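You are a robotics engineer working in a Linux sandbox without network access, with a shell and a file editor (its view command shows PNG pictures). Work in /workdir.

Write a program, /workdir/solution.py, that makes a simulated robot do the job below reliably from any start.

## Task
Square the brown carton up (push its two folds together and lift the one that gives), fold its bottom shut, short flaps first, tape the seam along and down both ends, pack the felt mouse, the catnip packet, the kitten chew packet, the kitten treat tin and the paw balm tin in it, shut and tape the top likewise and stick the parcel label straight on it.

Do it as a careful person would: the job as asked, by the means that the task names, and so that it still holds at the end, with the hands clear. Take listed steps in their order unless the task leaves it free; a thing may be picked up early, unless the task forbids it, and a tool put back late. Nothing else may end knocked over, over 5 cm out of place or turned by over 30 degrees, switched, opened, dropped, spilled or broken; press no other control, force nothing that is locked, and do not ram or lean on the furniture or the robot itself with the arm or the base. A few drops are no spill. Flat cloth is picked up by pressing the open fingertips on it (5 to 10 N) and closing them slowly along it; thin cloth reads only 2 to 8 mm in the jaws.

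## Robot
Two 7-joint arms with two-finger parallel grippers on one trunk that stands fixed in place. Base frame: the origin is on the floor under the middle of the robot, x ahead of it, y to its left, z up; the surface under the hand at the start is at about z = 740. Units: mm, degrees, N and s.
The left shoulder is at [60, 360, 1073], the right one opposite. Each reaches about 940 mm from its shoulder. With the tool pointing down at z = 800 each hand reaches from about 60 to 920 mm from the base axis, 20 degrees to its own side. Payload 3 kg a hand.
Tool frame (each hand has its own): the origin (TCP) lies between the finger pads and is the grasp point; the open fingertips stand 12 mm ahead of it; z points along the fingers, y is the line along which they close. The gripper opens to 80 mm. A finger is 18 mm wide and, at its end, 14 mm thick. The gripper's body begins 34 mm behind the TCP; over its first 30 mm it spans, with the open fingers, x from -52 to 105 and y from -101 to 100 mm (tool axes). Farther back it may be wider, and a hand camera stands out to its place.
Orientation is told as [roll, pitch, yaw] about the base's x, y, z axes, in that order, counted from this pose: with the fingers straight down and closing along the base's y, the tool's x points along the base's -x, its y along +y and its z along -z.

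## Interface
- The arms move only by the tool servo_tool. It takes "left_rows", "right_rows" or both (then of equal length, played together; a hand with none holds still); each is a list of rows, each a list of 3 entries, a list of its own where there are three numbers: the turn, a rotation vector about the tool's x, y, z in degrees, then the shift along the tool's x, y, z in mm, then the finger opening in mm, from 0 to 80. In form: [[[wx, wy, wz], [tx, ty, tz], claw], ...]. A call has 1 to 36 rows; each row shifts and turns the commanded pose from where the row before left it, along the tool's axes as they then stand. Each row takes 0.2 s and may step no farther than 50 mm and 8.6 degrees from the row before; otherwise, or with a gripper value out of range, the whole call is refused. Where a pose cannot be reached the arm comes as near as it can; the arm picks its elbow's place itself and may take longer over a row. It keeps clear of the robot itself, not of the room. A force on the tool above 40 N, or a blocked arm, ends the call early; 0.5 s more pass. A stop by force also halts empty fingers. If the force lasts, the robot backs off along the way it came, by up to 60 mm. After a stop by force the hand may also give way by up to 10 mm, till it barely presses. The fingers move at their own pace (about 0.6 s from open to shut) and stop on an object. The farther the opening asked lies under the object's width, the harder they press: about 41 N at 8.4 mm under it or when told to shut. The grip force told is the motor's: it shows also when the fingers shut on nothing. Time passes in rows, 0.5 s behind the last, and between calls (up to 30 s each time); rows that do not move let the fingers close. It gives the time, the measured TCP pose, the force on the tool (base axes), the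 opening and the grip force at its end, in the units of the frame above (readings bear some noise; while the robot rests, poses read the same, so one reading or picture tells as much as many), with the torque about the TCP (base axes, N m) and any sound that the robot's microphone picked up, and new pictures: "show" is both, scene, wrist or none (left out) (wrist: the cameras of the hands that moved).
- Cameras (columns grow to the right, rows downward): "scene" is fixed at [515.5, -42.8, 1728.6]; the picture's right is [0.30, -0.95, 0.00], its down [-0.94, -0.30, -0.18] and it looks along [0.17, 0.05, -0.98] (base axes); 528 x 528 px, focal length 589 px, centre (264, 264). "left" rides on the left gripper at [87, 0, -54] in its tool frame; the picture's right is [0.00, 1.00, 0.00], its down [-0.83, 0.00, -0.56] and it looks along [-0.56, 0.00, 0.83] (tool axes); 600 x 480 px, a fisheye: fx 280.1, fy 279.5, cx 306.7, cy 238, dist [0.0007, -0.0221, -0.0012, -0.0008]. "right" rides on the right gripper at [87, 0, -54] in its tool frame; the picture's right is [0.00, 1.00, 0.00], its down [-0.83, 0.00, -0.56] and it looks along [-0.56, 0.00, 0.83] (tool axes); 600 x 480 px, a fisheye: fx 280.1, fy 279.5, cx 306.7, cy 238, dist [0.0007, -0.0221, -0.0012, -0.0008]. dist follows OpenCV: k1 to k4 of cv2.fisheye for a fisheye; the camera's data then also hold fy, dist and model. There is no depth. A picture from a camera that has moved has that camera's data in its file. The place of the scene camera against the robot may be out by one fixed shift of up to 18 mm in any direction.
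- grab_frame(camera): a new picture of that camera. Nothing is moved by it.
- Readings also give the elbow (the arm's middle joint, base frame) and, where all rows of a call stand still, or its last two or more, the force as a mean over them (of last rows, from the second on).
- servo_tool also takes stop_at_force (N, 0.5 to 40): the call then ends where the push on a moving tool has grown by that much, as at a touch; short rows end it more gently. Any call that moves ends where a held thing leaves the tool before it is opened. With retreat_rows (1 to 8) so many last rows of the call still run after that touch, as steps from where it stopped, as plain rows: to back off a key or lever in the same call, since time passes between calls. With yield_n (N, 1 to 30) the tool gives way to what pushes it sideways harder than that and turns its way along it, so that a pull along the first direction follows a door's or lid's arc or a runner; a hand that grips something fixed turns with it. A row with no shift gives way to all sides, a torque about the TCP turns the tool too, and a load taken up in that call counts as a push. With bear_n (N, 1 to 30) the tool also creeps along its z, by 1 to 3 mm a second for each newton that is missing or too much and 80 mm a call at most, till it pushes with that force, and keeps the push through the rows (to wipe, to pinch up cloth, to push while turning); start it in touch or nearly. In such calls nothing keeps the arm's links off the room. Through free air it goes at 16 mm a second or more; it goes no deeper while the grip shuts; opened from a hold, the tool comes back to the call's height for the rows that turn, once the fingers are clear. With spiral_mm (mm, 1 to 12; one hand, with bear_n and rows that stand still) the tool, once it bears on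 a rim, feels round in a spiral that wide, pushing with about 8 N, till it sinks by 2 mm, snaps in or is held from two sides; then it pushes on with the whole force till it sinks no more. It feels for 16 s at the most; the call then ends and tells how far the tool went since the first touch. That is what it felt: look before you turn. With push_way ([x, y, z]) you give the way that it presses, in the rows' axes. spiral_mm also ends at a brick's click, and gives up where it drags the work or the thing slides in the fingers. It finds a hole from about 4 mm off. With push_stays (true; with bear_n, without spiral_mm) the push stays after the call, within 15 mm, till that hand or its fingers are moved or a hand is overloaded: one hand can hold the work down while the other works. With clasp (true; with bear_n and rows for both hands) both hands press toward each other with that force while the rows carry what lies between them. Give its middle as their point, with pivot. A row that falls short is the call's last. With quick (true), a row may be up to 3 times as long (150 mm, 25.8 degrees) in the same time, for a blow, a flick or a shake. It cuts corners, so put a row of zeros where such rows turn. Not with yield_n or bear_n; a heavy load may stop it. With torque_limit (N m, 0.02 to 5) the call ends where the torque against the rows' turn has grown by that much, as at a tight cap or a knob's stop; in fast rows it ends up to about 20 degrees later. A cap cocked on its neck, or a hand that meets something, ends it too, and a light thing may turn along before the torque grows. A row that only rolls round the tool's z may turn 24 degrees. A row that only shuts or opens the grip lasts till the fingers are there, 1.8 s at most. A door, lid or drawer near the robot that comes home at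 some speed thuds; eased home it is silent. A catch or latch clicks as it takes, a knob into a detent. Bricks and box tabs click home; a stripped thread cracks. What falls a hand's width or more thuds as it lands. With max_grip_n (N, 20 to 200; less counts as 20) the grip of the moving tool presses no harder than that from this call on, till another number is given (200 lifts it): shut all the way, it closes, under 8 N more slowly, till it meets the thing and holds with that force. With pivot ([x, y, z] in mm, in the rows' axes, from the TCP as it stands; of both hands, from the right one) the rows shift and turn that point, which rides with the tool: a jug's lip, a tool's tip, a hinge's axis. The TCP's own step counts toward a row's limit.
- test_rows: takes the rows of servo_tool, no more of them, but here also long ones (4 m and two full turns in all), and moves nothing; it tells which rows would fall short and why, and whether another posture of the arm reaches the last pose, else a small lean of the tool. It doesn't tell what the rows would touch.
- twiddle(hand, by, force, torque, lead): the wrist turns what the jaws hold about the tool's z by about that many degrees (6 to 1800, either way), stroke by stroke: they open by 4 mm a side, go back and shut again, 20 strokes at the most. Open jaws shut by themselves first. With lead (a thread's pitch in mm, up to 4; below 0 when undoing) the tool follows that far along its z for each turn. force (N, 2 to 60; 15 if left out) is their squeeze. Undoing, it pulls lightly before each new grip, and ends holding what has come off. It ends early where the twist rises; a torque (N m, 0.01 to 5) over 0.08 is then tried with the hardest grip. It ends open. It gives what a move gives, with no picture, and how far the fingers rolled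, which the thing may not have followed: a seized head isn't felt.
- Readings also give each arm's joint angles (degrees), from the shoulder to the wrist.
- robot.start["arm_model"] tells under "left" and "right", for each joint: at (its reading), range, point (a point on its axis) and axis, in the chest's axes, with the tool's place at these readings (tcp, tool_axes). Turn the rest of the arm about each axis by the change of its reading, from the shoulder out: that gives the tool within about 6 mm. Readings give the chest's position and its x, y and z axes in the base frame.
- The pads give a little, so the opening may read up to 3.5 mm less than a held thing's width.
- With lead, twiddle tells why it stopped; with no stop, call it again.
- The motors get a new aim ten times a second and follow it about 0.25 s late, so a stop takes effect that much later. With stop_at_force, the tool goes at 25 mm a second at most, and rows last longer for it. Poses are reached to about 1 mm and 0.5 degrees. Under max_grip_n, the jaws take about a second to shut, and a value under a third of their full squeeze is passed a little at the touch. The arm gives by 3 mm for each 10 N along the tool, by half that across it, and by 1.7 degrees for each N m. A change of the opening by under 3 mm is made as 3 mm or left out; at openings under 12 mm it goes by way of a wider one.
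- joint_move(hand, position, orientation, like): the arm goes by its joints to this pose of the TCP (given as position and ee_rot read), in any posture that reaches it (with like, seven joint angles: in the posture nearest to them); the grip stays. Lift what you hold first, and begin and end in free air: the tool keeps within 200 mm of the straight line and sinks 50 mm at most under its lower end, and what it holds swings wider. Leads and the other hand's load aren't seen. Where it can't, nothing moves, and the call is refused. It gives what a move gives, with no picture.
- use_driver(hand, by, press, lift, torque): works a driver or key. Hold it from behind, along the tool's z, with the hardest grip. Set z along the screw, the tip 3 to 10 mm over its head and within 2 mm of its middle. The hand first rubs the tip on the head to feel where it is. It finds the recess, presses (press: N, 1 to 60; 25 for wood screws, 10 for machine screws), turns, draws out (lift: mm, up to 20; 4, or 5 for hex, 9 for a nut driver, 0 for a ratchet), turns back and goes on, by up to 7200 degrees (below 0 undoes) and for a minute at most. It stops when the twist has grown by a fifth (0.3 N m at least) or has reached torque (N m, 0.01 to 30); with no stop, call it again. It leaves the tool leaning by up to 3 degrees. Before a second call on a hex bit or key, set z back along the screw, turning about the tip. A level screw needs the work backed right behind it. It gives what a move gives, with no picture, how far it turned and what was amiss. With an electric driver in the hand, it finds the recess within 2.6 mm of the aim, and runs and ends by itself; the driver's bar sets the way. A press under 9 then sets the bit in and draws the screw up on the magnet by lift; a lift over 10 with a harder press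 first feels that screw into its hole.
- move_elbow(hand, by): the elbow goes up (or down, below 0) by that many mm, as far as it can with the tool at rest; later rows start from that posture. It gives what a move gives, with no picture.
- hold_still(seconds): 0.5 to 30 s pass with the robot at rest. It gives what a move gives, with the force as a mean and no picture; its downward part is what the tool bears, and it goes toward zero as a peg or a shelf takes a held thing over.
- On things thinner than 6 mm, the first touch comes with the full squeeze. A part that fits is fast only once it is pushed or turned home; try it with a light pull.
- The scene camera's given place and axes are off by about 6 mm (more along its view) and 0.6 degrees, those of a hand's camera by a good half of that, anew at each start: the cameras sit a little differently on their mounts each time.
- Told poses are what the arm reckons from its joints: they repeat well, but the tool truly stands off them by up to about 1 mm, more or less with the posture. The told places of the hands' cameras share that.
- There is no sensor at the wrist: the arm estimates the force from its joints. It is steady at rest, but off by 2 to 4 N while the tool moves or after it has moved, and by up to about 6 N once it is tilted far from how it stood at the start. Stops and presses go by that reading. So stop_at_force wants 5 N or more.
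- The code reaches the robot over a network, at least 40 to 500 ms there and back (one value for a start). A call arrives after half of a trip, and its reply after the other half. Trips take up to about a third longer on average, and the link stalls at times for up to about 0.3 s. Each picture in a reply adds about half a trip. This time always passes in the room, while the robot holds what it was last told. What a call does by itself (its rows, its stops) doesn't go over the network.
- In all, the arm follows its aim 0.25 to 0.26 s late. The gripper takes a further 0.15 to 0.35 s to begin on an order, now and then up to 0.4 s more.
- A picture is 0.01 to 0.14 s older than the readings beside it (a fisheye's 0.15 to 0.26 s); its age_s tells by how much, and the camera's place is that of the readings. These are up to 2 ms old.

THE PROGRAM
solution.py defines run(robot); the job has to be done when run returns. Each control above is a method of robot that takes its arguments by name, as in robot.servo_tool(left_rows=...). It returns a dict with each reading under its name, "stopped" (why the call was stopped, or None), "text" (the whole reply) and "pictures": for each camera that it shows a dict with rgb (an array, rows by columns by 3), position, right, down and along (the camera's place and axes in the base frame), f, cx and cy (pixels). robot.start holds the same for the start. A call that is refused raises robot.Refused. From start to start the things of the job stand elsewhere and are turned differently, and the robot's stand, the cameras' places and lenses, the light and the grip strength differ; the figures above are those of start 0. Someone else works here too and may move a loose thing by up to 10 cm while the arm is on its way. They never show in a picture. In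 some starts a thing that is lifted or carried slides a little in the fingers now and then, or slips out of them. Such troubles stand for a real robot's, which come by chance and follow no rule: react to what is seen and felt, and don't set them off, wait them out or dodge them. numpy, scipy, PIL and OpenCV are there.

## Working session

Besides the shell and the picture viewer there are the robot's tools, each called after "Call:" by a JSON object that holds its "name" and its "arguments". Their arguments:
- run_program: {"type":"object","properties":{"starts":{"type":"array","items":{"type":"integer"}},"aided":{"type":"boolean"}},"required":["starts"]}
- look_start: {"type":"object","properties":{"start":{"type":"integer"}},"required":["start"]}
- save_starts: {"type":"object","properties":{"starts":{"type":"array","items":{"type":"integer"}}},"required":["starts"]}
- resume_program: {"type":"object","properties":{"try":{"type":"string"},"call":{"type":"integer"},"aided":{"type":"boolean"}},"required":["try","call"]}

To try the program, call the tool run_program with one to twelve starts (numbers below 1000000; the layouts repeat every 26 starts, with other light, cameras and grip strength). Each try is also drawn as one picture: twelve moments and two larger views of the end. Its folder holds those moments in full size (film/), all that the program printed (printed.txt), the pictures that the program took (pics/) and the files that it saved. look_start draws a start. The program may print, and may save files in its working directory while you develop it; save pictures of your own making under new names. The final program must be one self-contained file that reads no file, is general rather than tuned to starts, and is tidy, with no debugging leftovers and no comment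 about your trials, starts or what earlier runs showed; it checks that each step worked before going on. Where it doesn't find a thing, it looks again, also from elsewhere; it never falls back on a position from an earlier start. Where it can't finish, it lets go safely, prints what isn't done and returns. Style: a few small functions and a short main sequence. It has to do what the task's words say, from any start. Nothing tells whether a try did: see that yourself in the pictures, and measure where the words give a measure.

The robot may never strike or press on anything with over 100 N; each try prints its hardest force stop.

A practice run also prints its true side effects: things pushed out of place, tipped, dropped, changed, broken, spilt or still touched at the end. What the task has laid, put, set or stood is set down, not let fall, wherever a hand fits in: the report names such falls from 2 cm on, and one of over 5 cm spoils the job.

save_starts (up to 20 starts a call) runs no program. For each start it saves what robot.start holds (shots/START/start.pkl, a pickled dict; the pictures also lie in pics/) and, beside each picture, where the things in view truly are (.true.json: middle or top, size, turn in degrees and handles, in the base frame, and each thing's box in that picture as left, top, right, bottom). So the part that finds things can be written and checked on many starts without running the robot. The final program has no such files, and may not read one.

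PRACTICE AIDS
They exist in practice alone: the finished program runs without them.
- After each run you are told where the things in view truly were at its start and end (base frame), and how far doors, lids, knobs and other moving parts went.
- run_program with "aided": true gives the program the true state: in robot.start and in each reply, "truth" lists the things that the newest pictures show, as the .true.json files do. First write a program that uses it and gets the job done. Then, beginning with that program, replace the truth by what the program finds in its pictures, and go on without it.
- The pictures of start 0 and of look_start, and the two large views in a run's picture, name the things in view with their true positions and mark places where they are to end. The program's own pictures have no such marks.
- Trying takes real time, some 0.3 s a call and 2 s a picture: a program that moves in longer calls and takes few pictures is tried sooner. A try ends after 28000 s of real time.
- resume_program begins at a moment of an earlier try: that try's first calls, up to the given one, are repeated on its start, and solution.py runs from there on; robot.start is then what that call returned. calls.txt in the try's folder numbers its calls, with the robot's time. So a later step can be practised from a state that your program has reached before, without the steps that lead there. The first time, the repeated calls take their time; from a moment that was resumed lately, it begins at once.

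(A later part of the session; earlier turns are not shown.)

Call:
{"name": "run_program", "arguments": {"starts": [29,31,32,34,104,39,40,41], "aided": true}}

```text
start 29: the program ran to its end; ended at 59 s after 31 calls; force stops 1, the hardest at 44 N; side effects: none; picture: runs/074_start29/film.png
truly, at the start (base frame, mm): brown carton middle [673.0, -16.0, 742.0], turned -83.0 degrees; felt mouse middle [661.0, 173.0, 762.0], turned 0.0 degrees; brown carton inside top [634.0, -21.0, 828.0], turned -83.0 degrees; catnip packet middle [836.0, 313.0, 766.0], turned -88.0 degrees; kitten chew packet middle [752.0, 315.0, 767.0], turned -93.0 degrees; kitten treat tin middle [836.0, 193.0, 771.0], turned -90.0 degrees; paw balm tin middle [756.0, 215.0, 764.0], turned -90.0 degrees; parcel label middle [583.0, 297.0, 825.0], turned -90.0 degrees; label feeder middle [609.0, 297.0, 787.0], turned -90.0 degrees; brown carton back bottom flap middle [606.0, -196.0, 752.0], turned to 0.0 degrees (shut 90.0, open 0.0); brown carton right bottom flap middle [613.0, -220.0, 745.0], turned to -0.0 degrees (shut 90.0, open 0.0); brown carton back wall middle [694.0, -185.0, 752.0], turned to 178.0 degrees (shut 90.0, open 0.0); brown carton front bottom flap middle [585.0, -27.0, 742.0], turned to 0.0 degrees (shut 90.0, open 0.0); blue tape gun middle [669.0, -387.0, 779.0], turned 9.0 degrees; brown carton left bottom flap middle [585.0, -2.0, 749.0], turned to 0.0 degrees (shut 90.0, open 0.0); goods board middle [700.0, 255.0, 745.0], turned -90.0 degrees
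truly, at the end (base frame, mm): brown carton middle [659.0, -87.0, 746.0], turned -88.0 degrees; felt mouse middle [661.0, 173.0, 762.0], turned 0.0 degrees; brown carton inside top [617.0, -85.0, 832.0], turned -88.0 degrees; catnip packet middle [836.0, 313.0, 766.0], turned -88.0 degrees; kitten chew packet middle [752.0, 315.0, 767.0], turned -93.0 degrees; kitten treat tin middle [836.0, 193.0, 771.0], turned -90.0 degrees; paw balm tin middle [756.0, 215.0, 764.0], turned -90.0 degrees; parcel label middle [583.0, 297.0, 825.0], turned -90.0 degrees; brown carton left wall middle [657.0, -54.0, 781.0], turned to 22.3 degrees (shut 90.0, open 0.0); brown carton left top flap middle [742.0, -51.0, 783.0], turned to -0.0 degrees (shut 90.0, open 0.0); blue tape gun middle [669.0, -387.0, 779.0], turned 9.0 degrees; brown carton left bottom flap middle [572.0, -56.0, 780.0], turned to 0.0 degrees (shut 90.0, open 0.0); brown carton back wall middle [663.0, -242.0, 820.0], turned to 157.7 degrees (shut 90.0, open 0.0); brown carton right wall middle [664.0, -275.0, 785.0], turned to 22.3 degrees (shut 90.0, open 0.0); brown carton front top flap middle [747.0, -84.0, 749.0], turned to 1.0 degrees (shut 90.0, open 0.0); tape gun board middle [673.0, -385.0, 745.0], turned -83.0 degrees
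truly, parts that move: brown carton back bottom flap turns from 90 (shut) to 0 (open) degrees: 0 at the start, 0 to 0 on the way, 0 at the end; brown carton right bottom flap turns from 90 (shut) to 0 (open) degrees: -0 at the start, -0 to -0 on the way, -0 at the end; brown carton back wall turns from 90 (shut) to 0 (open) degrees: 178 at the start, 157.7 to 178 on the way, 157.7 at the end; brown carton front bottom flap turns from 90 (shut) to 0 (open) degrees: 0 at the start, 0 to 0 on the way, 0 at the end; brown carton left bottom flap turns from 90 (shut) to 0 (open) degrees: 0 at the start, 0 to 0 on the way, 0 at the end; brown carton back top flap turns from 90 (shut) to 0 (open) degrees: 0 at the start, 0 to 0 on the way, 0 at the end; brown carton right wall turns from 90 (shut) to 0 (open) degrees: 2 at the start, 2 to 22.3 on the way, 22.3 at the end; brown carton right top flap turns from 90 (shut) to 0 (open) degrees: -0 at the start, -0 to -0 on the way, -0 at the end
FAILED #28 t=58 stopped in row 22 (right hand): the force on the tool passed its limit at 44 N (the readings are from after the stop); the commanded pose is now the measured one | move:141 < follow:549 < square_up:560 < stage_a:1101

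start 31: the program ran to its end; ended at 506 s after 261 calls; force stops 0; side effects: none; picture: runs/074_start31/film.png
truly, at the start (base frame, mm): brown carton middle [714.0, -48.0, 742.0], turned -81.0 degrees; felt mouse middle [717.0, 127.0, 762.0], turned 0.0 degrees; brown carton inside top [675.0, -54.0, 828.0], turned -81.0 degrees; catnip packet middle [892.0, 266.0, 766.0], turned -88.0 degrees; kitten chew packet middle [808.0, 268.0, 767.0], turned -93.0 degrees; kitten treat tin middle [892.0, 146.0, 771.0], turned -90.0 degrees; paw balm tin middle [812.0, 168.0, 764.0], turned -90.0 degrees; parcel label middle [639.0, 251.0, 825.0], turned -90.0 degrees; label feeder middle [665.0, 251.0, 787.0], turned -90.0 degrees; brown carton back bottom flap middle [652.0, -229.0, 752.0], turned to 0.0 degrees (shut 90.0, open 0.0); brown carton right bottom flap middle [660.0, -253.0, 745.0], turned to -0.0 degrees (shut 90.0, open 0.0); goods board middle [756.0, 208.0, 745.0], turned -90.0 degrees; brown carton back wall middle [740.0, -216.0, 752.0], turned to 178.0 degrees (shut 90.0, open 0.0); brown carton right wall middle [744.0, -241.0, 745.0], turned to 2.0 degrees (shut 90.0, open 0.0); brown carton back top flap middle [828.0, -202.0, 752.0], turned to 0.0 degrees (shut 90.0, open 0.0); brown carton front bottom flap middle [626.0, -61.0, 742.0], turned to 0.0 degrees (shut 90.0, open 0.0)
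truly, at the end (base frame, mm): brown carton middle [558.0, -200.0, 787.0], turned 162.0 degrees; catnip packet middle [491.0, -118.0, 763.0], turned -107.0 degrees; kitten chew packet middle [808.0, 268.0, 767.0], turned -93.0 degrees; kitten treat tin middle [892.0, 146.0, 771.0], turned -90.0 degrees; paw balm tin middle [521.0, -55.0, 761.0], turned -29.0 degrees; parcel label middle [639.0, 251.0, 825.0], turned -90.0 degrees; goods board middle [756.0, 208.0, 745.0], turned -90.0 degrees; label feeder middle [665.0, 251.0, 787.0], turned -90.0 degrees; blue tape gun middle [716.0, -453.0, 779.0], turned -9.0 degrees; tape gun board middle [721.0, -454.0, 745.0], turned -103.0 degrees; brown carton front top flap middle [558.0, -201.0, 876.0], turned to -0.4 degrees (shut 90.0, open 0.0); brown carton back top flap middle [613.0, -13.0, 870.0], turned to -29.9 degrees (shut 90.0, open 0.0); brown carton left top flap middle [689.0, -152.0, 872.0], turned to -0.6 degrees (shut 90.0, open 0.0); brown carton back wall middle [607.0, -34.0, 787.0], turned to 92.3 degrees (shut 90.0, open 0.0); brown carton left wall middle [688.0, -152.0, 787.0], turned to 87.7 degrees (shut 90.0, open 0.0)
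truly, parts that move: brown carton back bottom flap turns from 90 (shut) to 0 (open) degrees: 0 at the start, -35 to 90.3 on the way, 90.1 at the end; brown carton right bottom flap turns from 90 (shut) to 0 (open) degrees: -0 at the start, -0 to 91.9 on the way, 89.8 at the end; brown carton back wall turns from 90 (shut) to 0 (open) degrees: 178 at the start, 72.2 to 178 on the way, 92.3 at the end; brown carton right wall turns from 90 (shut) to 0 (open) degrees: 2 at the start, 2 to 107.8 on the way, 87.7 at the end; brown carton back top flap turns from 90 (shut) to 0 (open) degrees: 0 at the start, -35.2 to 5.4 on the way, -29.9 at the end; brown carton front bottom flap turns from 90 (shut) to 0 (open) degrees: 0 at the start, -1.5 to 90.3 on the way, 90.1 at the end; brown carton left wall turns from 90 (shut) to 0 (open) degrees: 2 at the start, 2 to 107.8 on the way, 87.7 at the end; brown carton left top flap turns from 90 (shut) to 0 (open) degrees: 0 at the start, -0.6 to 0 on the way, -0.6 at the end
FAILED #258 t=506 a pose was out of reach | move:141 < go:146 < travel:156 < pick:965 < pack:1014 < stage_a:1105

start 32: the program ran to its end; ended at 53 s after 25 calls; force stops 1, the hardest at 42 N; side effects: none; picture: runs/074_start32/film.png
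truly, at the start (base frame, mm): brown carton middle [720.0, 2.0, 742.0], turned -105.0 degrees; felt mouse middle [661.0, 173.0, 762.0], turned 0.0 degrees; brown carton inside top [681.0, 12.0, 828.0], turned -105.0 degrees; catnip packet middle [836.0, 313.0, 766.0], turned -88.0 degrees; kitten chew packet middle [752.0, 315.0, 767.0], turned -93.0 degrees; kitten treat tin middle [836.0, 193.0, 771.0], turned -90.0 degrees; paw balm tin middle [756.0, 215.0, 764.0], turned -90.0 degrees; parcel label middle [583.0, 297.0, 825.0], turned -90.0 degrees; label feeder middle [609.0, 297.0, 787.0], turned -90.0 degrees; brown carton back bottom flap middle [589.0, -139.0, 752.0], turned to 0.0 degrees (shut 90.0, open 0.0); brown carton right bottom flap middle [587.0, -164.0, 745.0], turned to -0.0 degrees (shut 90.0, open 0.0); brown carton back wall middle [675.0, -162.0, 752.0], turned to 178.0 degrees (shut 90.0, open 0.0); brown carton back top flap middle [761.0, -185.0, 752.0], turned to 0.0 degrees (shut 90.0, open 0.0); brown carton front bottom flap middle [634.0, 25.0, 742.0], turned to 0.0 degrees (shut 90.0, open 0.0); brown carton left bottom flap middle [644.0, 48.0, 749.0], turned to 0.0 degrees (shut 90.0, open 0.0); blue tape gun middle [653.0, -383.0, 779.0], turned 3.0 degrees
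truly, at the end (base frame, mm): brown carton middle [662.0, -83.0, 760.0], turned -90.0 degrees; felt mouse middle [661.0, 173.0, 762.0], turned 0.0 degrees; catnip packet middle [836.0, 313.0, 766.0], turned -88.0 degrees; kitten chew packet middle [752.0, 315.0, 767.0], turned -93.0 degrees; kitten treat tin middle [836.0, 193.0, 771.0], turned -90.0 degrees; paw balm tin middle [756.0, 215.0, 764.0], turned -90.0 degrees; parcel label middle [583.0, 297.0, 825.0], turned -90.0 degrees; brown carton left wall middle [662.0, -57.0, 763.0], turned to 2.1 degrees (shut 90.0, open 0.0); blue tape gun middle [653.0, -383.0, 779.0], turned 3.0 degrees; brown carton right wall middle [662.0, -274.0, 796.0], turned to 2.1 degrees (shut 90.0, open 0.0); brown carton left top flap middle [747.0, -57.0, 763.0], turned to 0.2 degrees (shut 90.0, open 0.0); brown carton left bottom flap middle [577.0, -57.0, 763.0], turned to 0.1 degrees (shut 90.0, open 0.0); brown carton back wall middle [662.0, -248.0, 799.0], turned to 177.9 degrees (shut 90.0, open 0.0); brown carton front top flap middle [751.0, -83.0, 760.0], turned to -0.2 degrees (shut 90.0, open 0.0); brown carton front bottom flap middle [573.0, -83.0, 760.0], turned to 0.2 degrees (shut 90.0, open 0.0); brown carton right bottom flap middle [577.0, -274.0, 796.0], turned to -0.5 degrees (shut 90.0, open 0.0)
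truly, parts that move: brown carton back bottom flap turns from 90 (shut) to 0 (open) degrees: 0 at the start, 0 to 0 on the way, 0 at the end; brown carton right bottom flap turns from 90 (shut) to 0 (open) degrees: -0 at the start, -0.5 to -0 on the way, -0.5 at the end; brown carton back wall turns from 90 (shut) to 0 (open) degrees: 178 at the start, 177.9 to 178 on the way, 177.9 at the end; brown carton back top flap turns from 90 (shut) to 0 (open) degrees: 0 at the start, 0 to 0 on the way, 0 at the end; brown carton front bottom flap turns from 90 (shut) to 0 (open) degrees: 0 at the start, 0 to 0.2 on the way, 0.2 at the end; brown carton left bottom flap turns from 90 (shut) to 0 (open) degrees: 0 at the start, 0 to 0.1 on the way, 0.1 at the end; brown carton right top flap turns from 90 (shut) to 0 (open) degrees: -0 at the start, -0.6 to -0 on the way, -0.6 at the end; brown carton right wall turns from 90 (shut) to 0 (open) degrees: 2 at the start, 2 to 2.1 on the way, 2.1 at the end
FAILED #22 t=51 stopped in row 22 (right hand): the force on the tool passed its limit at 42 N (the readings are from after the stop); the commanded pose is now the measured one | move:141 < follow:549 < square_up:560 < stage_a:1101

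start 34: the program ran to its end; ended at 49 s after 25 calls; force stops 1, the hardest at 44 N; side effects: none; picture: runs/074_start34/film.png
truly, at the start (base frame, mm): brown carton middle [739.0, 27.0, 742.0], turned -111.0 degrees; felt mouse middle [711.0, 223.0, 762.0], turned 0.0 degrees; brown carton inside top [702.0, 41.0, 828.0], turned -111.0 degrees; catnip packet middle [886.0, 363.0, 766.0], turned -88.0 degrees; kitten chew packet middle [802.0, 365.0, 767.0], turned -93.0 degrees; kitten treat tin middle [886.0, 243.0, 771.0], turned -90.0 degrees; paw balm tin middle [806.0, 265.0, 764.0], turned -90.0 degrees; parcel label middle [633.0, 347.0, 825.0], turned -90.0 degrees; label feeder middle [659.0, 347.0, 787.0], turned -90.0 degrees; brown carton back bottom flap middle [596.0, -100.0, 752.0], turned to 0.0 degrees (shut 90.0, open 0.0); brown carton right bottom flap middle [591.0, -125.0, 745.0], turned to -0.0 degrees (shut 90.0, open 0.0); goods board middle [750.0, 305.0, 745.0], turned -90.0 degrees; brown carton left bottom flap middle [669.0, 81.0, 749.0], turned to 0.0 degrees (shut 90.0, open 0.0); brown carton back wall middle [679.0, -132.0, 752.0], turned to 178.0 degrees (shut 90.0, open 0.0); brown carton front bottom flap middle [656.0, 59.0, 742.0], turned to 0.0 degrees (shut 90.0, open 0.0)
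truly, at the end (base frame, mm): brown carton middle [658.0, -95.0, 742.0], turned -90.0 degrees; felt mouse middle [711.0, 223.0, 762.0], turned 0.0 degrees; brown carton inside top [619.0, -95.0, 828.0], turned -90.0 degrees; catnip packet middle [886.0, 363.0, 766.0], turned -88.0 degrees; kitten chew packet middle [802.0, 365.0, 767.0], turned -93.0 degrees; kitten treat tin middle [886.0, 243.0, 771.0], turned -90.0 degrees; paw balm tin middle [806.0, 265.0, 764.0], turned -90.0 degrees; parcel label middle [633.0, 347.0, 825.0], turned -90.0 degrees; brown carton left wall middle [658.0, -70.0, 754.0], turned to 5.8 degrees (shut 90.0, open 0.0); brown carton left top flap middle [743.0, -70.0, 754.0], turned to -0.1 degrees (shut 90.0, open 0.0); brown carton left bottom flap middle [573.0, -70.0, 754.0], turned to -0.0 degrees (shut 90.0, open 0.0); brown carton right wall middle [658.0, -290.0, 750.0], turned to 5.8 degrees (shut 90.0, open 0.0); brown carton back wall middle [658.0, -265.0, 763.0], turned to 174.2 degrees (shut 90.0, open 0.0); brown carton front top flap middle [747.0, -96.0, 742.0], turned to 0.6 degrees (shut 90.0, open 0.0); brown carton front bottom flap middle [569.0, -95.0, 742.0], turned to 0.5 degrees (shut 90.0, open 0.0); brown carton right top flap middle [743.0, -290.0, 751.0], turned to 0.5 degrees (shut 90.0, open 0.0)
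truly, parts that move: brown carton back bottom flap turns from 90 (shut) to 0 (open) degrees: 0 at the start, 0 to 0 on the way, 0 at the end; brown carton right bottom flap turns from 90 (shut) to 0 (open) degrees: -0 at the start, -0 to -0 on the way, -0 at the end; brown carton left bottom flap turns from 90 (shut) to 0 (open) degrees: 0 at the start, 0 to 0 on the way, -0 at the end; brown carton back wall turns from 90 (shut) to 0 (open) degrees: 178 at the start, 174.1 to 178 on the way, 174.2 at the end; brown carton front bottom flap turns from 90 (shut) to 0 (open) degrees: 0 at the start, 0 to 0.5 on the way, 0.5 at the end; brown carton back top flap turns from 90 (shut) to 0 (open) degrees: 0 at the start, 0 to 0 on the way, 0 at the end; brown carton left wall turns from 90 (shut) to 0 (open) degrees: 2 at the start, 2 to 5.9 on the way, 5.8 at the end; brown carton right top flap turns from 90 (shut) to 0 (open) degrees: -0 at the start, -0 to 0.5 on the way, 0.5 at the end
FAILED #22 t=48 stopped in row 21 (left hand): the force on the tool passed its limit at 44 N (the readings are from after the stop); the commanded pose is now the measured one | move:141 < follow:549 < square_up:560 < stage_a:1101

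start 104: the program ran to its end; ended at 54 s after 25 calls; force stops 1, the hardest at 42 N; side effects: none; picture: runs/074_start104/film.png
truly, at the start (base frame, mm): brown carton middle [666.0, -18.0, 742.0], turned -90.0 degrees; felt mouse middle [661.0, 173.0, 762.0], turned 0.0 degrees; brown carton inside top [627.0, -18.0, 828.0], turned -90.0 degrees; catnip packet middle [836.0, 313.0, 766.0], turned -88.0 degrees; kitten chew packet middle [752.0, 315.0, 767.0], turned -93.0 degrees; kitten treat tin middle [836.0, 193.0, 771.0], turned -90.0 degrees; paw balm tin middle [756.0, 215.0, 764.0], turned -90.0 degrees; parcel label middle [583.0, 297.0, 825.0], turned -90.0 degrees; label feeder middle [609.0, 297.0, 787.0], turned -90.0 degrees; goods board middle [700.0, 255.0, 745.0], turned -90.0 degrees; brown carton back bottom flap middle [576.0, -188.0, 752.0], turned to 0.0 degrees (shut 90.0, open 0.0); brown carton front bottom flap middle [577.0, -18.0, 742.0], turned to 0.0 degrees (shut 90.0, open 0.0); brown carton left bottom flap middle [581.0, 7.0, 749.0], turned to 0.0 degrees (shut 90.0, open 0.0); brown carton back wall middle [665.0, -188.0, 752.0], turned to 178.0 degrees (shut 90.0, open 0.0); brown carton left wall middle [666.0, 7.0, 749.0], turned to 2.0 degrees (shut 90.0, open 0.0); tea towel middle [450.0, 702.0, 882.0], its own corners [[283.0, 815.0, 880.0], [285.0, 811.0, 882.0], [292.0, 812.0, 883.0], [296.0, 812.0, 886.0]], 27% lying open
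truly, at the end (base frame, mm): brown carton middle [664.0, -100.0, 742.0], turned -90.0 degrees; felt mouse middle [661.0, 173.0, 762.0], turned 0.0 degrees; brown carton inside top [625.0, -100.0, 828.0], turned -90.0 degrees; catnip packet middle [836.0, 313.0, 766.0], turned -88.0 degrees; kitten chew packet middle [752.0, 315.0, 767.0], turned -93.0 degrees; kitten treat tin middle [836.0, 193.0, 771.0], turned -90.0 degrees; paw balm tin middle [756.0, 215.0, 764.0], turned -90.0 degrees; parcel label middle [583.0, 297.0, 825.0], turned -90.0 degrees; brown carton left wall middle [664.0, -74.0, 755.0], turned to 6.6 degrees (shut 90.0, open 0.0); brown carton left bottom flap middle [579.0, -74.0, 755.0], turned to -0.0 degrees (shut 90.0, open 0.0); brown carton left top flap middle [749.0, -75.0, 755.0], turned to -0.1 degrees (shut 90.0, open 0.0); brown carton back wall middle [663.0, -269.0, 765.0], turned to 173.4 degrees (shut 90.0, open 0.0); brown carton right wall middle [663.0, -295.0, 751.0], turned to 6.6 degrees (shut 90.0, open 0.0); brown carton front bottom flap middle [575.0, -99.0, 742.0], turned to 0.5 degrees (shut 90.0, open 0.0); brown carton front top flap middle [753.0, -101.0, 742.0], turned to 0.6 degrees (shut 90.0, open 0.0); brown carton right bottom flap middle [578.0, -294.0, 752.0], turned to 0.3 degrees (shut 90.0, open 0.0)
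truly, parts that move: brown carton back bottom flap turns from 90 (shut) to 0 (open) degrees: 0 at the start, 0 to 0 on the way, 0 at the end; brown carton front bottom flap turns from 90 (shut) to 0 (open) degrees: 0 at the start, 0 to 0.5 on the way, 0.5 at the end; brown carton left bottom flap turns from 90 (shut) to 0 (open) degrees: 0 at the start, 0 to 0 on the way, -0 at the end; brown carton back wall turns from 90 (shut) to 0 (open) degrees: 178 at the start, 173.4 to 178 on the way, 173.4 at the end; brown carton left wall turns from 90 (shut) to 0 (open) degrees: 2 at the start, 2 to 6.6 on the way, 6.6 at the end; brown carton back top flap turns from 90 (shut) to 0 (open) degrees: 0 at the start, 0 to 0 on the way, 0 at the end; brown carton right wall turns from 90 (shut) to 0 (open) degrees: 2 at the start, 2 to 6.6 on the way, 6.6 at the end; brown carton right top flap turns from 90 (shut) to 0 (open) degrees: -0 at the start, -0 to -0 on the way, -0 at the end
FAILED #22 t=52 stopped in row 22 (left hand): the force on the tool passed its limit at 42 N (the readings are from after the stop); the commanded pose is now the measured one | move:141 < follow:549 < square_up:560 < stage_a:1101

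start 39: the program ran to its end; ended at 46 s after 25 calls; force stops 1, the hardest at 40 N; side effects: none; picture: runs/074_start39/film.png
truly, at the start (base frame, mm): brown carton middle [694.0, -104.0, 742.0], turned -99.0 degrees; felt mouse middle [667.0, 128.0, 762.0], turned 0.0 degrees; brown carton inside top [655.0, -97.0, 828.0], turned -99.0 degrees; catnip packet middle [842.0, 268.0, 766.0], turned -88.0 degrees; kitten chew packet middle [758.0, 270.0, 767.0], turned -93.0 degrees; kitten treat tin middle [842.0, 148.0, 771.0], turned -90.0 degrees; paw balm tin middle [762.0, 170.0, 764.0], turned -90.0 degrees; parcel label middle [589.0, 252.0, 825.0], turned -90.0 degrees; brown carton front bottom flap middle [606.0, -89.0, 742.0], turned to 0.0 degrees (shut 90.0, open 0.0); brown carton left bottom flap middle [614.0, -65.0, 749.0], turned to 0.0 degrees (shut 90.0, open 0.0); brown carton back bottom flap middle [578.0, -257.0, 752.0], turned to 0.0 degrees (shut 90.0, open 0.0); brown carton left wall middle [698.0, -79.0, 749.0], turned to 2.0 degrees (shut 90.0, open 0.0); brown carton back wall middle [666.0, -271.0, 752.0], turned to 178.0 degrees (shut 90.0, open 0.0); label feeder middle [615.0, 252.0, 787.0], turned -90.0 degrees; brown carton left top flap middle [782.0, -93.0, 749.0], turned to 0.0 degrees (shut 90.0, open 0.0); brown carton front top flap middle [781.0, -118.0, 742.0], turned to 0.0 degrees (shut 90.0, open 0.0)
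truly, at the end (base frame, mm): brown carton middle [663.0, -144.0, 742.0], turned -91.0 degrees; felt mouse middle [667.0, 128.0, 762.0], turned 0.0 degrees; brown carton inside top [623.0, -144.0, 828.0], turned -91.0 degrees; catnip packet middle [842.0, 268.0, 766.0], turned -88.0 degrees; kitten chew packet middle [758.0, 270.0, 767.0], turned -93.0 degrees; kitten treat tin middle [842.0, 148.0, 771.0], turned -90.0 degrees; paw balm tin middle [762.0, 170.0, 764.0], turned -90.0 degrees; parcel label middle [589.0, 252.0, 825.0], turned -90.0 degrees; brown carton left wall middle [663.0, -119.0, 755.0], turned to 6.0 degrees (shut 90.0, open 0.0); brown carton left bottom flap middle [578.0, -117.0, 755.0], turned to 0.0 degrees (shut 90.0, open 0.0); brown carton left top flap middle [748.0, -120.0, 755.0], turned to 0.0 degrees (shut 90.0, open 0.0); brown carton back wall middle [661.0, -313.0, 764.0], turned to 174.0 degrees (shut 90.0, open 0.0); brown carton right wall middle [660.0, -339.0, 751.0], turned to 6.0 degrees (shut 90.0, open 0.0); brown carton front bottom flap middle [574.0, -143.0, 742.0], turned to 0.4 degrees (shut 90.0, open 0.0); brown carton front top flap middle [751.0, -145.0, 742.0], turned to 0.5 degrees (shut 90.0, open 0.0); brown carton right top flap middle [745.0, -340.0, 751.0], turned to 0.4 degrees (shut 90.0, open 0.0)
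truly, parts that move: brown carton front bottom flap turns from 90 (shut) to 0 (open) degrees: 0 at the start, 0 to 0.4 on the way, 0.4 at the end; brown carton left bottom flap turns from 90 (shut) to 0 (open) degrees: 0 at the start, 0 to 0 on the way, 0 at the end; brown carton back bottom flap turns from 90 (shut) to 0 (open) degrees: 0 at the start, 0 to 0 on the way, 0 at the end; brown carton left wall turns from 90 (shut) to 0 (open) degrees: 2 at the start, 2 to 6 on the way, 6 at the end; brown carton back wall turns from 90 (shut) to 0 (open) degrees: 178 at the start, 174 to 178 on the way, 174 at the end; brown carton left top flap turns from 90 (shut) to 0 (open) degrees: 0 at the start, 0 to 0 on the way, 0 at the end; brown carton front top flap turns from 90 (shut) to 0 (open) degrees: 0 at the start, 0 to 0.5 on the way, 0.5 at the end; brown carton back top flap turns from 90 (shut) to 0 (open) degrees: 0 at the start, 0 to 0 on the way, 0 at the end
FAILED #22 t=46 stopped in row 21 (left hand): the force on the tool passed its limit at 40 N (the readings are from after the stop); the commanded pose is now the measured one | move:141 < follow:549 < square_up:560 < stage_a:1101

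start 40: the program ran to its end; ended at 104 s after 40 calls; force stops 0; side effects: none; picture: runs/074_start40/film.png
truly, at the start (base frame, mm): brown carton middle [632.0, -19.0, 742.0], turned -75.0 degrees; felt mouse middle [661.0, 173.0, 762.0], turned 0.0 degrees; brown carton inside top [594.0, -30.0, 828.0], turned -75.0 degrees; catnip packet middle [836.0, 313.0, 766.0], turned -88.0 degrees; kitten chew packet middle [752.0, 315.0, 767.0], turned -93.0 degrees; kitten treat tin middle [836.0, 193.0, 771.0], turned -90.0 degrees; paw balm tin middle [756.0, 215.0, 764.0], turned -90.0 degrees; parcel label middle [583.0, 297.0, 825.0], turned -90.0 degrees; label feeder middle [609.0, 297.0, 787.0], turned -90.0 degrees; brown carton back bottom flap middle [591.0, -206.0, 752.0], turned to 0.0 degrees (shut 90.0, open 0.0); brown carton right bottom flap middle [601.0, -230.0, 745.0], turned to -0.0 degrees (shut 90.0, open 0.0); brown carton back wall middle [676.0, -183.0, 752.0], turned to 178.0 degrees (shut 90.0, open 0.0); brown carton front bottom flap middle [546.0, -42.0, 742.0], turned to 0.0 degrees (shut 90.0, open 0.0); brown carton right wall middle [683.0, -208.0, 745.0], turned to 2.0 degrees (shut 90.0, open 0.0); brown carton left bottom flap middle [544.0, -17.0, 749.0], turned to 0.0 degrees (shut 90.0, open 0.0); goods board middle [700.0, 255.0, 745.0], turned -90.0 degrees
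truly, at the end (base frame, mm): felt mouse middle [661.0, 173.0, 762.0], turned 0.0 degrees; brown carton inside top [636.0, -89.0, 828.0], turned -93.0 degrees; catnip packet middle [836.0, 313.0, 766.0], turned -88.0 degrees; kitten chew packet middle [752.0, 315.0, 767.0], turned -93.0 degrees; kitten treat tin middle [836.0, 193.0, 771.0], turned -90.0 degrees; paw balm tin middle [756.0, 215.0, 764.0], turned -90.0 degrees; parcel label middle [583.0, 297.0, 825.0], turned -90.0 degrees; brown carton back wall middle [667.0, -256.0, 785.0], turned to 166.5 degrees (shut 90.0, open 0.0); brown carton back top flap middle [756.0, -260.0, 785.0], turned to 0.1 degrees (shut 90.0, open 0.0); brown carton back bottom flap middle [578.0, -251.0, 785.0], turned to 0.3 degrees (shut 90.0, open 0.0); blue tape gun middle [698.0, -447.0, 779.0], turned -11.0 degrees; brown carton right wall middle [666.0, -284.0, 762.0], turned to 13.5 degrees (shut 90.0, open 0.0); brown carton left bottom flap middle [592.0, -59.0, 765.0], turned to 0.2 degrees (shut 90.0, open 0.0); brown carton right top flap middle [750.0, -288.0, 762.0], turned to 0.1 degrees (shut 90.0, open 0.0); brown carton left wall middle [677.0, -63.0, 765.0], turned to 13.5 degrees (shut 90.0, open 0.0); brown carton right bottom flap middle [581.0, -279.0, 762.0], turned to -0.0 degrees (shut 90.0, open 0.0)
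truly, parts that move: brown carton back bottom flap turns from 90 (shut) to 0 (open) degrees: 0 at the start, 0 to 0.3 on the way, 0.3 at the end; brown carton right bottom flap turns from 90 (shut) to 0 (open) degrees: -0 at the start, -0 to -0 on the way, -0 at the end; brown carton back wall turns from 90 (shut) to 0 (open) degrees: 178 at the start, 157.3 to 178 on the way, 166.5 at the end; brown carton front bottom flap turns from 90 (shut) to 0 (open) degrees: 0 at the start, 0 to 0.6 on the way, 0.6 at the end; brown carton right wall turns from 90 (shut) to 0 (open) degrees: 2 at the start, 2 to 22.7 on the way, 13.5 at the end; brown carton left bottom flap turns from 90 (shut) to 0 (open) degrees: 0 at the start, 0 to 0.2 on the way, 0.2 at the end; brown carton back top flap turns from 90 (shut) to 0 (open) degrees: 0 at the start, 0 to 0.1 on the way, 0.1 at the end; brown carton right top flap turns from 90 (shut) to 0 (open) degrees: -0 at the start, -0 to 0.1 on the way, 0.1 at the end
FAILED #37 t=95 the squared carton cannot be found | find:393 < square_up:568 < stage_a:1101

start 41: the program ran to its end; ended at 820 s after 412 calls; force stops 0; side effects: none; picture: runs/074_start41/film.png
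truly, at the start (base frame, mm): brown carton middle [639.0, -89.0, 742.0], turned -78.0 degrees; felt mouse middle [661.0, 123.0, 762.0], turned 0.0 degrees; brown carton inside top [600.0, -97.0, 828.0], turned -78.0 degrees; catnip packet middle [836.0, 263.0, 766.0], turned -88.0 degrees; kitten chew packet middle [752.0, 265.0, 767.0], turned -93.0 degrees; kitten treat tin middle [836.0, 143.0, 771.0], turned -90.0 degrees; paw balm tin middle [756.0, 165.0, 764.0], turned -90.0 degrees; parcel label middle [583.0, 247.0, 825.0], turned -90.0 degrees; label feeder middle [609.0, 247.0, 787.0], turned -90.0 degrees; brown carton back bottom flap middle [586.0, -273.0, 752.0], turned to 0.0 degrees (shut 90.0, open 0.0); brown carton front bottom flap middle [552.0, -106.0, 742.0], turned to 0.0 degrees (shut 90.0, open 0.0); brown carton left bottom flap middle [550.0, -81.0, 749.0], turned to 0.0 degrees (shut 90.0, open 0.0); brown carton right bottom flap middle [595.0, -297.0, 745.0], turned to -0.0 degrees (shut 90.0, open 0.0); brown carton back wall middle [673.0, -255.0, 752.0], turned to 178.0 degrees (shut 90.0, open 0.0); brown carton left wall middle [634.0, -64.0, 749.0], turned to 2.0 degrees (shut 90.0, open 0.0); brown carton right wall middle [678.0, -280.0, 745.0], turned to 2.0 degrees (shut 90.0, open 0.0)
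truly, at the end (base frame, mm): brown carton middle [551.0, -209.0, 787.0], turned 160.0 degrees; parcel label middle [560.0, -164.0, 835.0], turned -111.0 degrees; brown carton left top flap middle [641.0, -152.0, 829.0], turned to 89.9 degrees (shut 90.0, open 0.0); brown carton front top flap middle [566.0, -169.0, 833.0], turned to 90.2 degrees (shut 90.0, open 0.0); brown carton back top flap middle [589.0, -84.0, 833.0], turned to 90.2 degrees (shut 90.0, open 0.0); brown carton left wall middle [683.0, -165.0, 787.0], turned to 87.7 degrees (shut 90.0, open 0.0); brown carton right top flap middle [514.0, -101.0, 829.0], turned to 89.9 degrees (shut 90.0, open 0.0); brown carton back wall middle [604.0, -44.0, 787.0], turned to 92.3 degrees (shut 90.0, open 0.0); label feeder middle [609.0, 247.0, 787.0], turned -90.0 degrees; brown carton right wall middle [473.0, -88.0, 787.0], turned to 87.7 degrees (shut 90.0, open 0.0); goods board middle [700.0, 205.0, 745.0], turned -90.0 degrees; blue tape gun middle [755.0, -492.0, 779.0], turned -4.0 degrees; tape gun board middle [762.0, -492.0, 745.0], turned -98.0 degrees; carton leaflet middle [999.0, -8.0, 873.0], turned -91.0 degrees
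truly, parts that move: brown carton back bottom flap turns from 90 (shut) to 0 (open) degrees: 0 at the start, -34.9 to 90.3 on the way, 90 at the end; brown carton front bottom flap turns from 90 (shut) to 0 (open) degrees: 0 at the start, -1.5 to 90.3 on the way, 90 at the end; brown carton left bottom flap turns from 90 (shut) to 0 (open) degrees: 0 at the start, 0 to 91.8 on the way, 89.7 at the end; brown carton right bottom flap turns from 90 (shut) to 0 (open) degrees: -0 at the start, -0 to 91.8 on the way, 89.7 at the end; brown carton back wall turns from 90 (shut) to 0 (open) degrees: 178 at the start, 71 to 178 on the way, 92.3 at the end; brown carton left wall turns from 90 (shut) to 0 (open) degrees: 2 at the start, 2 to 109 on the way, 87.7 at the end; brown carton right wall turns from 90 (shut) to 0 (open) degrees: 2 at the start, 2 to 109 on the way, 87.7 at the end; brown carton right top flap turns from 90 (shut) to 0 (open) degrees: -0 at the start, -0 to 91.9 on the way, 89.9 at the end
peek labelled [ 577.6 -126.4  -20.    -2.2] (array([ -3.6, -41.4,   0.7]), np.float64(-1.0), 0) l F[ 0.   2.9 -1.9] w14.4 r F[ 0.6 -0.5 -0.8] w44.1
```

```bash
cd /workdir; for s in 29 32 34 104 39 40 31 41; do echo "== $s"; grep -E "^(seat|squeezed|at 20|   room)|flat carton" runs/074_start$s/log.txt | tail -5 | cut -c1-150; done; git status 2>/dev/null | head -1; grep -n -A22 "^def square_up" src/c_carton.py | cut -c1-170
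```

```text
== 29
   room 25 24 0
seat 4.0 #23 t=40 l[658.7 126.  754.8] F[1.4 1.2 1. ] w50
seat 4.0 #25 t=44 r[ 710.8 -281.4  755.6] F[0.6 1.2 0.7] w50
squeezed #26 t=47 l[661.5 122.2 755.1] F[-3.5 22.9  7.7] w50 r[ 710.9 -278.6  755.9] F[  4.6 -21.1   3.1] w50
at 20 #27 t=53 l[660.8 123.7 755.1] F[ 0.1 14.7  2.7] w50 r[ 711.4 -273.   813.5] F[  3.7 -14.    0.8] w50
== 32
   room 26 21 2
seat 4.0 #17 t=33 l[751.3 117.7 755.1] F[-1.   1.5  0.3] w50
seat 4.0 #19 t=37 r[ 645.7 -279.4  755. ] F[ 0.6 -1.2 -0.3] w50
squeezed #20 t=40 l[750.7 115.5 755.4] F[ 2.9 21.3  3.2] w50 r[ 648.2 -275.4  755.2] F[ -6.4 -21.4   5.2] w50
at 20 #21 t=46 l[751.  116.6 755.4] F[ 1.1 15.2  0.8] w50 r[ 649.4 -269.8  810.4] F[ -3.7 -14.7   0.4] w50
== 34
   room 51 98 19
seat 4.0 #17 t=30 l[783.4 139.8 755.6] F[ 0.2 -1.7  0.1] w50
seat 4.0 #19 t=34 r[ 639.8 -245.2  755.8] F[ 0.6 -0.1 -0.7] w50
squeezed #20 t=37 l[782.4 137.9 757. ] F[ 6.6 17.1  1.4] w50 r[ 642.3 -241.2  754.3] F[ -8.2 -19.9   3.3] w50
at 20 #21 t=43 l[782.4 140.2 755.2] F[ 4.3 12.2 -0.7] w50 r[ 644.3 -235.8  810.1] F[ -6.  -14.5   0.7] w50
== 104
   room 51 78 19
seat 4.0 #17 t=32 l[664.8 102.8 754.6] F[ 0.4 -1.5  1.4] w50
seat 4.0 #19 t=37 r[ 663.5 -307.6  755.4] F[-1.7  0.3 -1.2] w50
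squeezed #20 t=40 l[665.4  99.5 755.3] F[-2.  20.6  3.9] w50 r[ 663.6 -304.4  756.1] F[ -0.5 -18.9   1.9] w50
at 20 #21 t=46 l[665.6 100.2 755.3] F[ 0.7 11.   1.6] w50 r[ 663.8 -299.1  812.1] F[ -0.6 -14.8   2.2] w50
== 39
   room 89 52 -20
seat 4.0 #17 t=28 l[715.2  14.3 755.6] F[ 0.3 -1.1  1.5] w50
seat 4.0 #19 t=32 r[ 643.7 -389.6  755.3] F[-2.   0.4  1.2] w50
squeezed #20 t=34 l[717.1  10.8 755.6] F[ 6. 21.  3.] w50 r[ 643.6 -386.3  755.4] F[ -6.  -22.3   3.5] w50
at 20 #21 t=41 l[716.5  12.3 755.5] F[ 2.9 12.9  2.9] w50 r[ 645.7 -380.8  811.9] F[ -2.8 -15.9   1.1] w50
== 40
   room 47 62 15
seat 4.0 #17 t=32 l[602.9  97.4 755.6] F[-0.1 -0.1  1.1] w50
seat 4.0 #19 t=36 r[ 710.1 -298.5  755.6] F[-0.2  0.   0.1] w50
squeezed #20 t=39 l[605.6  94.4 755.1] F[-8.9 21.9  5.1] w50 r[ 708.6 -297.4  756.1] F[  6.8 -21.5  -0.4] w50
at 20 #21 t=45 l[604.6  93.7 755.2] F[-1.9  8.8  1.5] w50 r[ 707.4 -287.6  812.5] F[ 3.1 -9.4  2.2] w50
== 31
   room 30 41 -2
seat 4.0 #17 t=27 l[691.7  72.3 755.7] F[ 2.  -1.2  2. ] w50
seat 4.0 #19 t=31 r[ 755.1 -333.4  754.5] F[-0.1 -0.2 -1.9] w50
squeezed #20 t=33 l[695.3  69.1 754.1] F[-4.  19.   2.5] w50 r[ 754.1 -331.1  755.8] F[  4.8 -20.6   0.5] w50
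at 20 #21 t=40 l[693.6  68.4 755. ] F[-0.8  8.8  1.6] w50 r[ 753.2 -323.   812.1] F[  0.9 -11.    0.7] w50
== 41
   room 68 33 -1
seat 4.0 #17 t=28 l[616.5  29.1 755.4] F[-0.2  1.   1.1] w50
seat 4.0 #19 t=32 r[ 700.8 -373.2  754.7] F[ 0.2 -1.6 -0.6] w50
squeezed #20 t=34 l[620.9  26.5 754.7] F[-7.  26.9  9.3] w50 r[ 699.1 -371.6  754.8] F[  6.1 -25.8   0.9] w50
at 20 #21 t=40 l[619.   25.3 754.4] F[-1.2 11.7  4.1] w50 r[ 698.3 -362.1  810.7] F[ 1.1 -9.2  0.5] w50
130:def square_up(arms, wall, label):
131-    """Push the two folds together, lift the one that gives and bend the creases past square, as they spring back."""
132-    def follow(*keys):
133-        """Each key holds its rows, how far the carton has been drawn to its place, and the numbers for the fingers."""
134-        states = np.vstack([np.linspace(a[1:], b[1:], b[0] + 1)[1:] for a, b in zip(keys, keys[1:])])
135-        poses = [fold_fingers(between(wall, goal, state[0]), *state[1:]) for state in states]
136-        arms.move(**{h: [pose[h] for pose in poses] for h in HANDS})
137-
138-    goal = level(660, min(-105, label[1, 3] - 395), TABLE, 0)
139-    arms.go(25, **{h: shift(z=50) @ pose for h, pose in fold_fingers(wall, 0, 0, -4, -15, -15).items()})
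140-    for h in HANDS:
141-        seat_fingers(arms, h, wall)
142-    follow((0, 0, 0, 0, -2, -15, -15), (7, 0, 0, 0, 11, -15, -15), (2, 0, 0, 0, 11, -15, -15))
143-    show(arms, 'squeezed')  # DEV
144-    follow((0, 0, 0, 0, 11, -15, -15), (12, 0, 0, 4, 12, -15, -10),
145-           (8, 0, 0, 10, 10, -15, -3), (8, 0, 0, 20, 6, -15, 0))
146-    show(arms, 'at 20')  # DEV
147-    follow((0, 0, 0, 20, 6, -15, 0), (8, 0.4, 2, 35, 4, -5, 0), (10, 1, 2, 50, 2, 5, 0),
148-           (10, 1, 25, 60, 1, 15, 5), (12, 1, 58, 62, 1, 18, 15), (8, 1, 66, 72, 1, 28, 24), (3, 1, 66, 72, 1, 28, 24),
149-           (8, 1, 58, 62, 0, 18, 15), (8, 1, 32, 74, 0, 30, 15), (8, 1, 12, 86, 0, 36, 15))
150-    arms.nudge(2, left=12 * Y + 4 * Z, right=2 * Z - 3 * Y)
151-    arms.nudge(left=20 * Y + 120 * Z)
152-    arms.nudge(4, right=5 * Z - 40 * Y)
```

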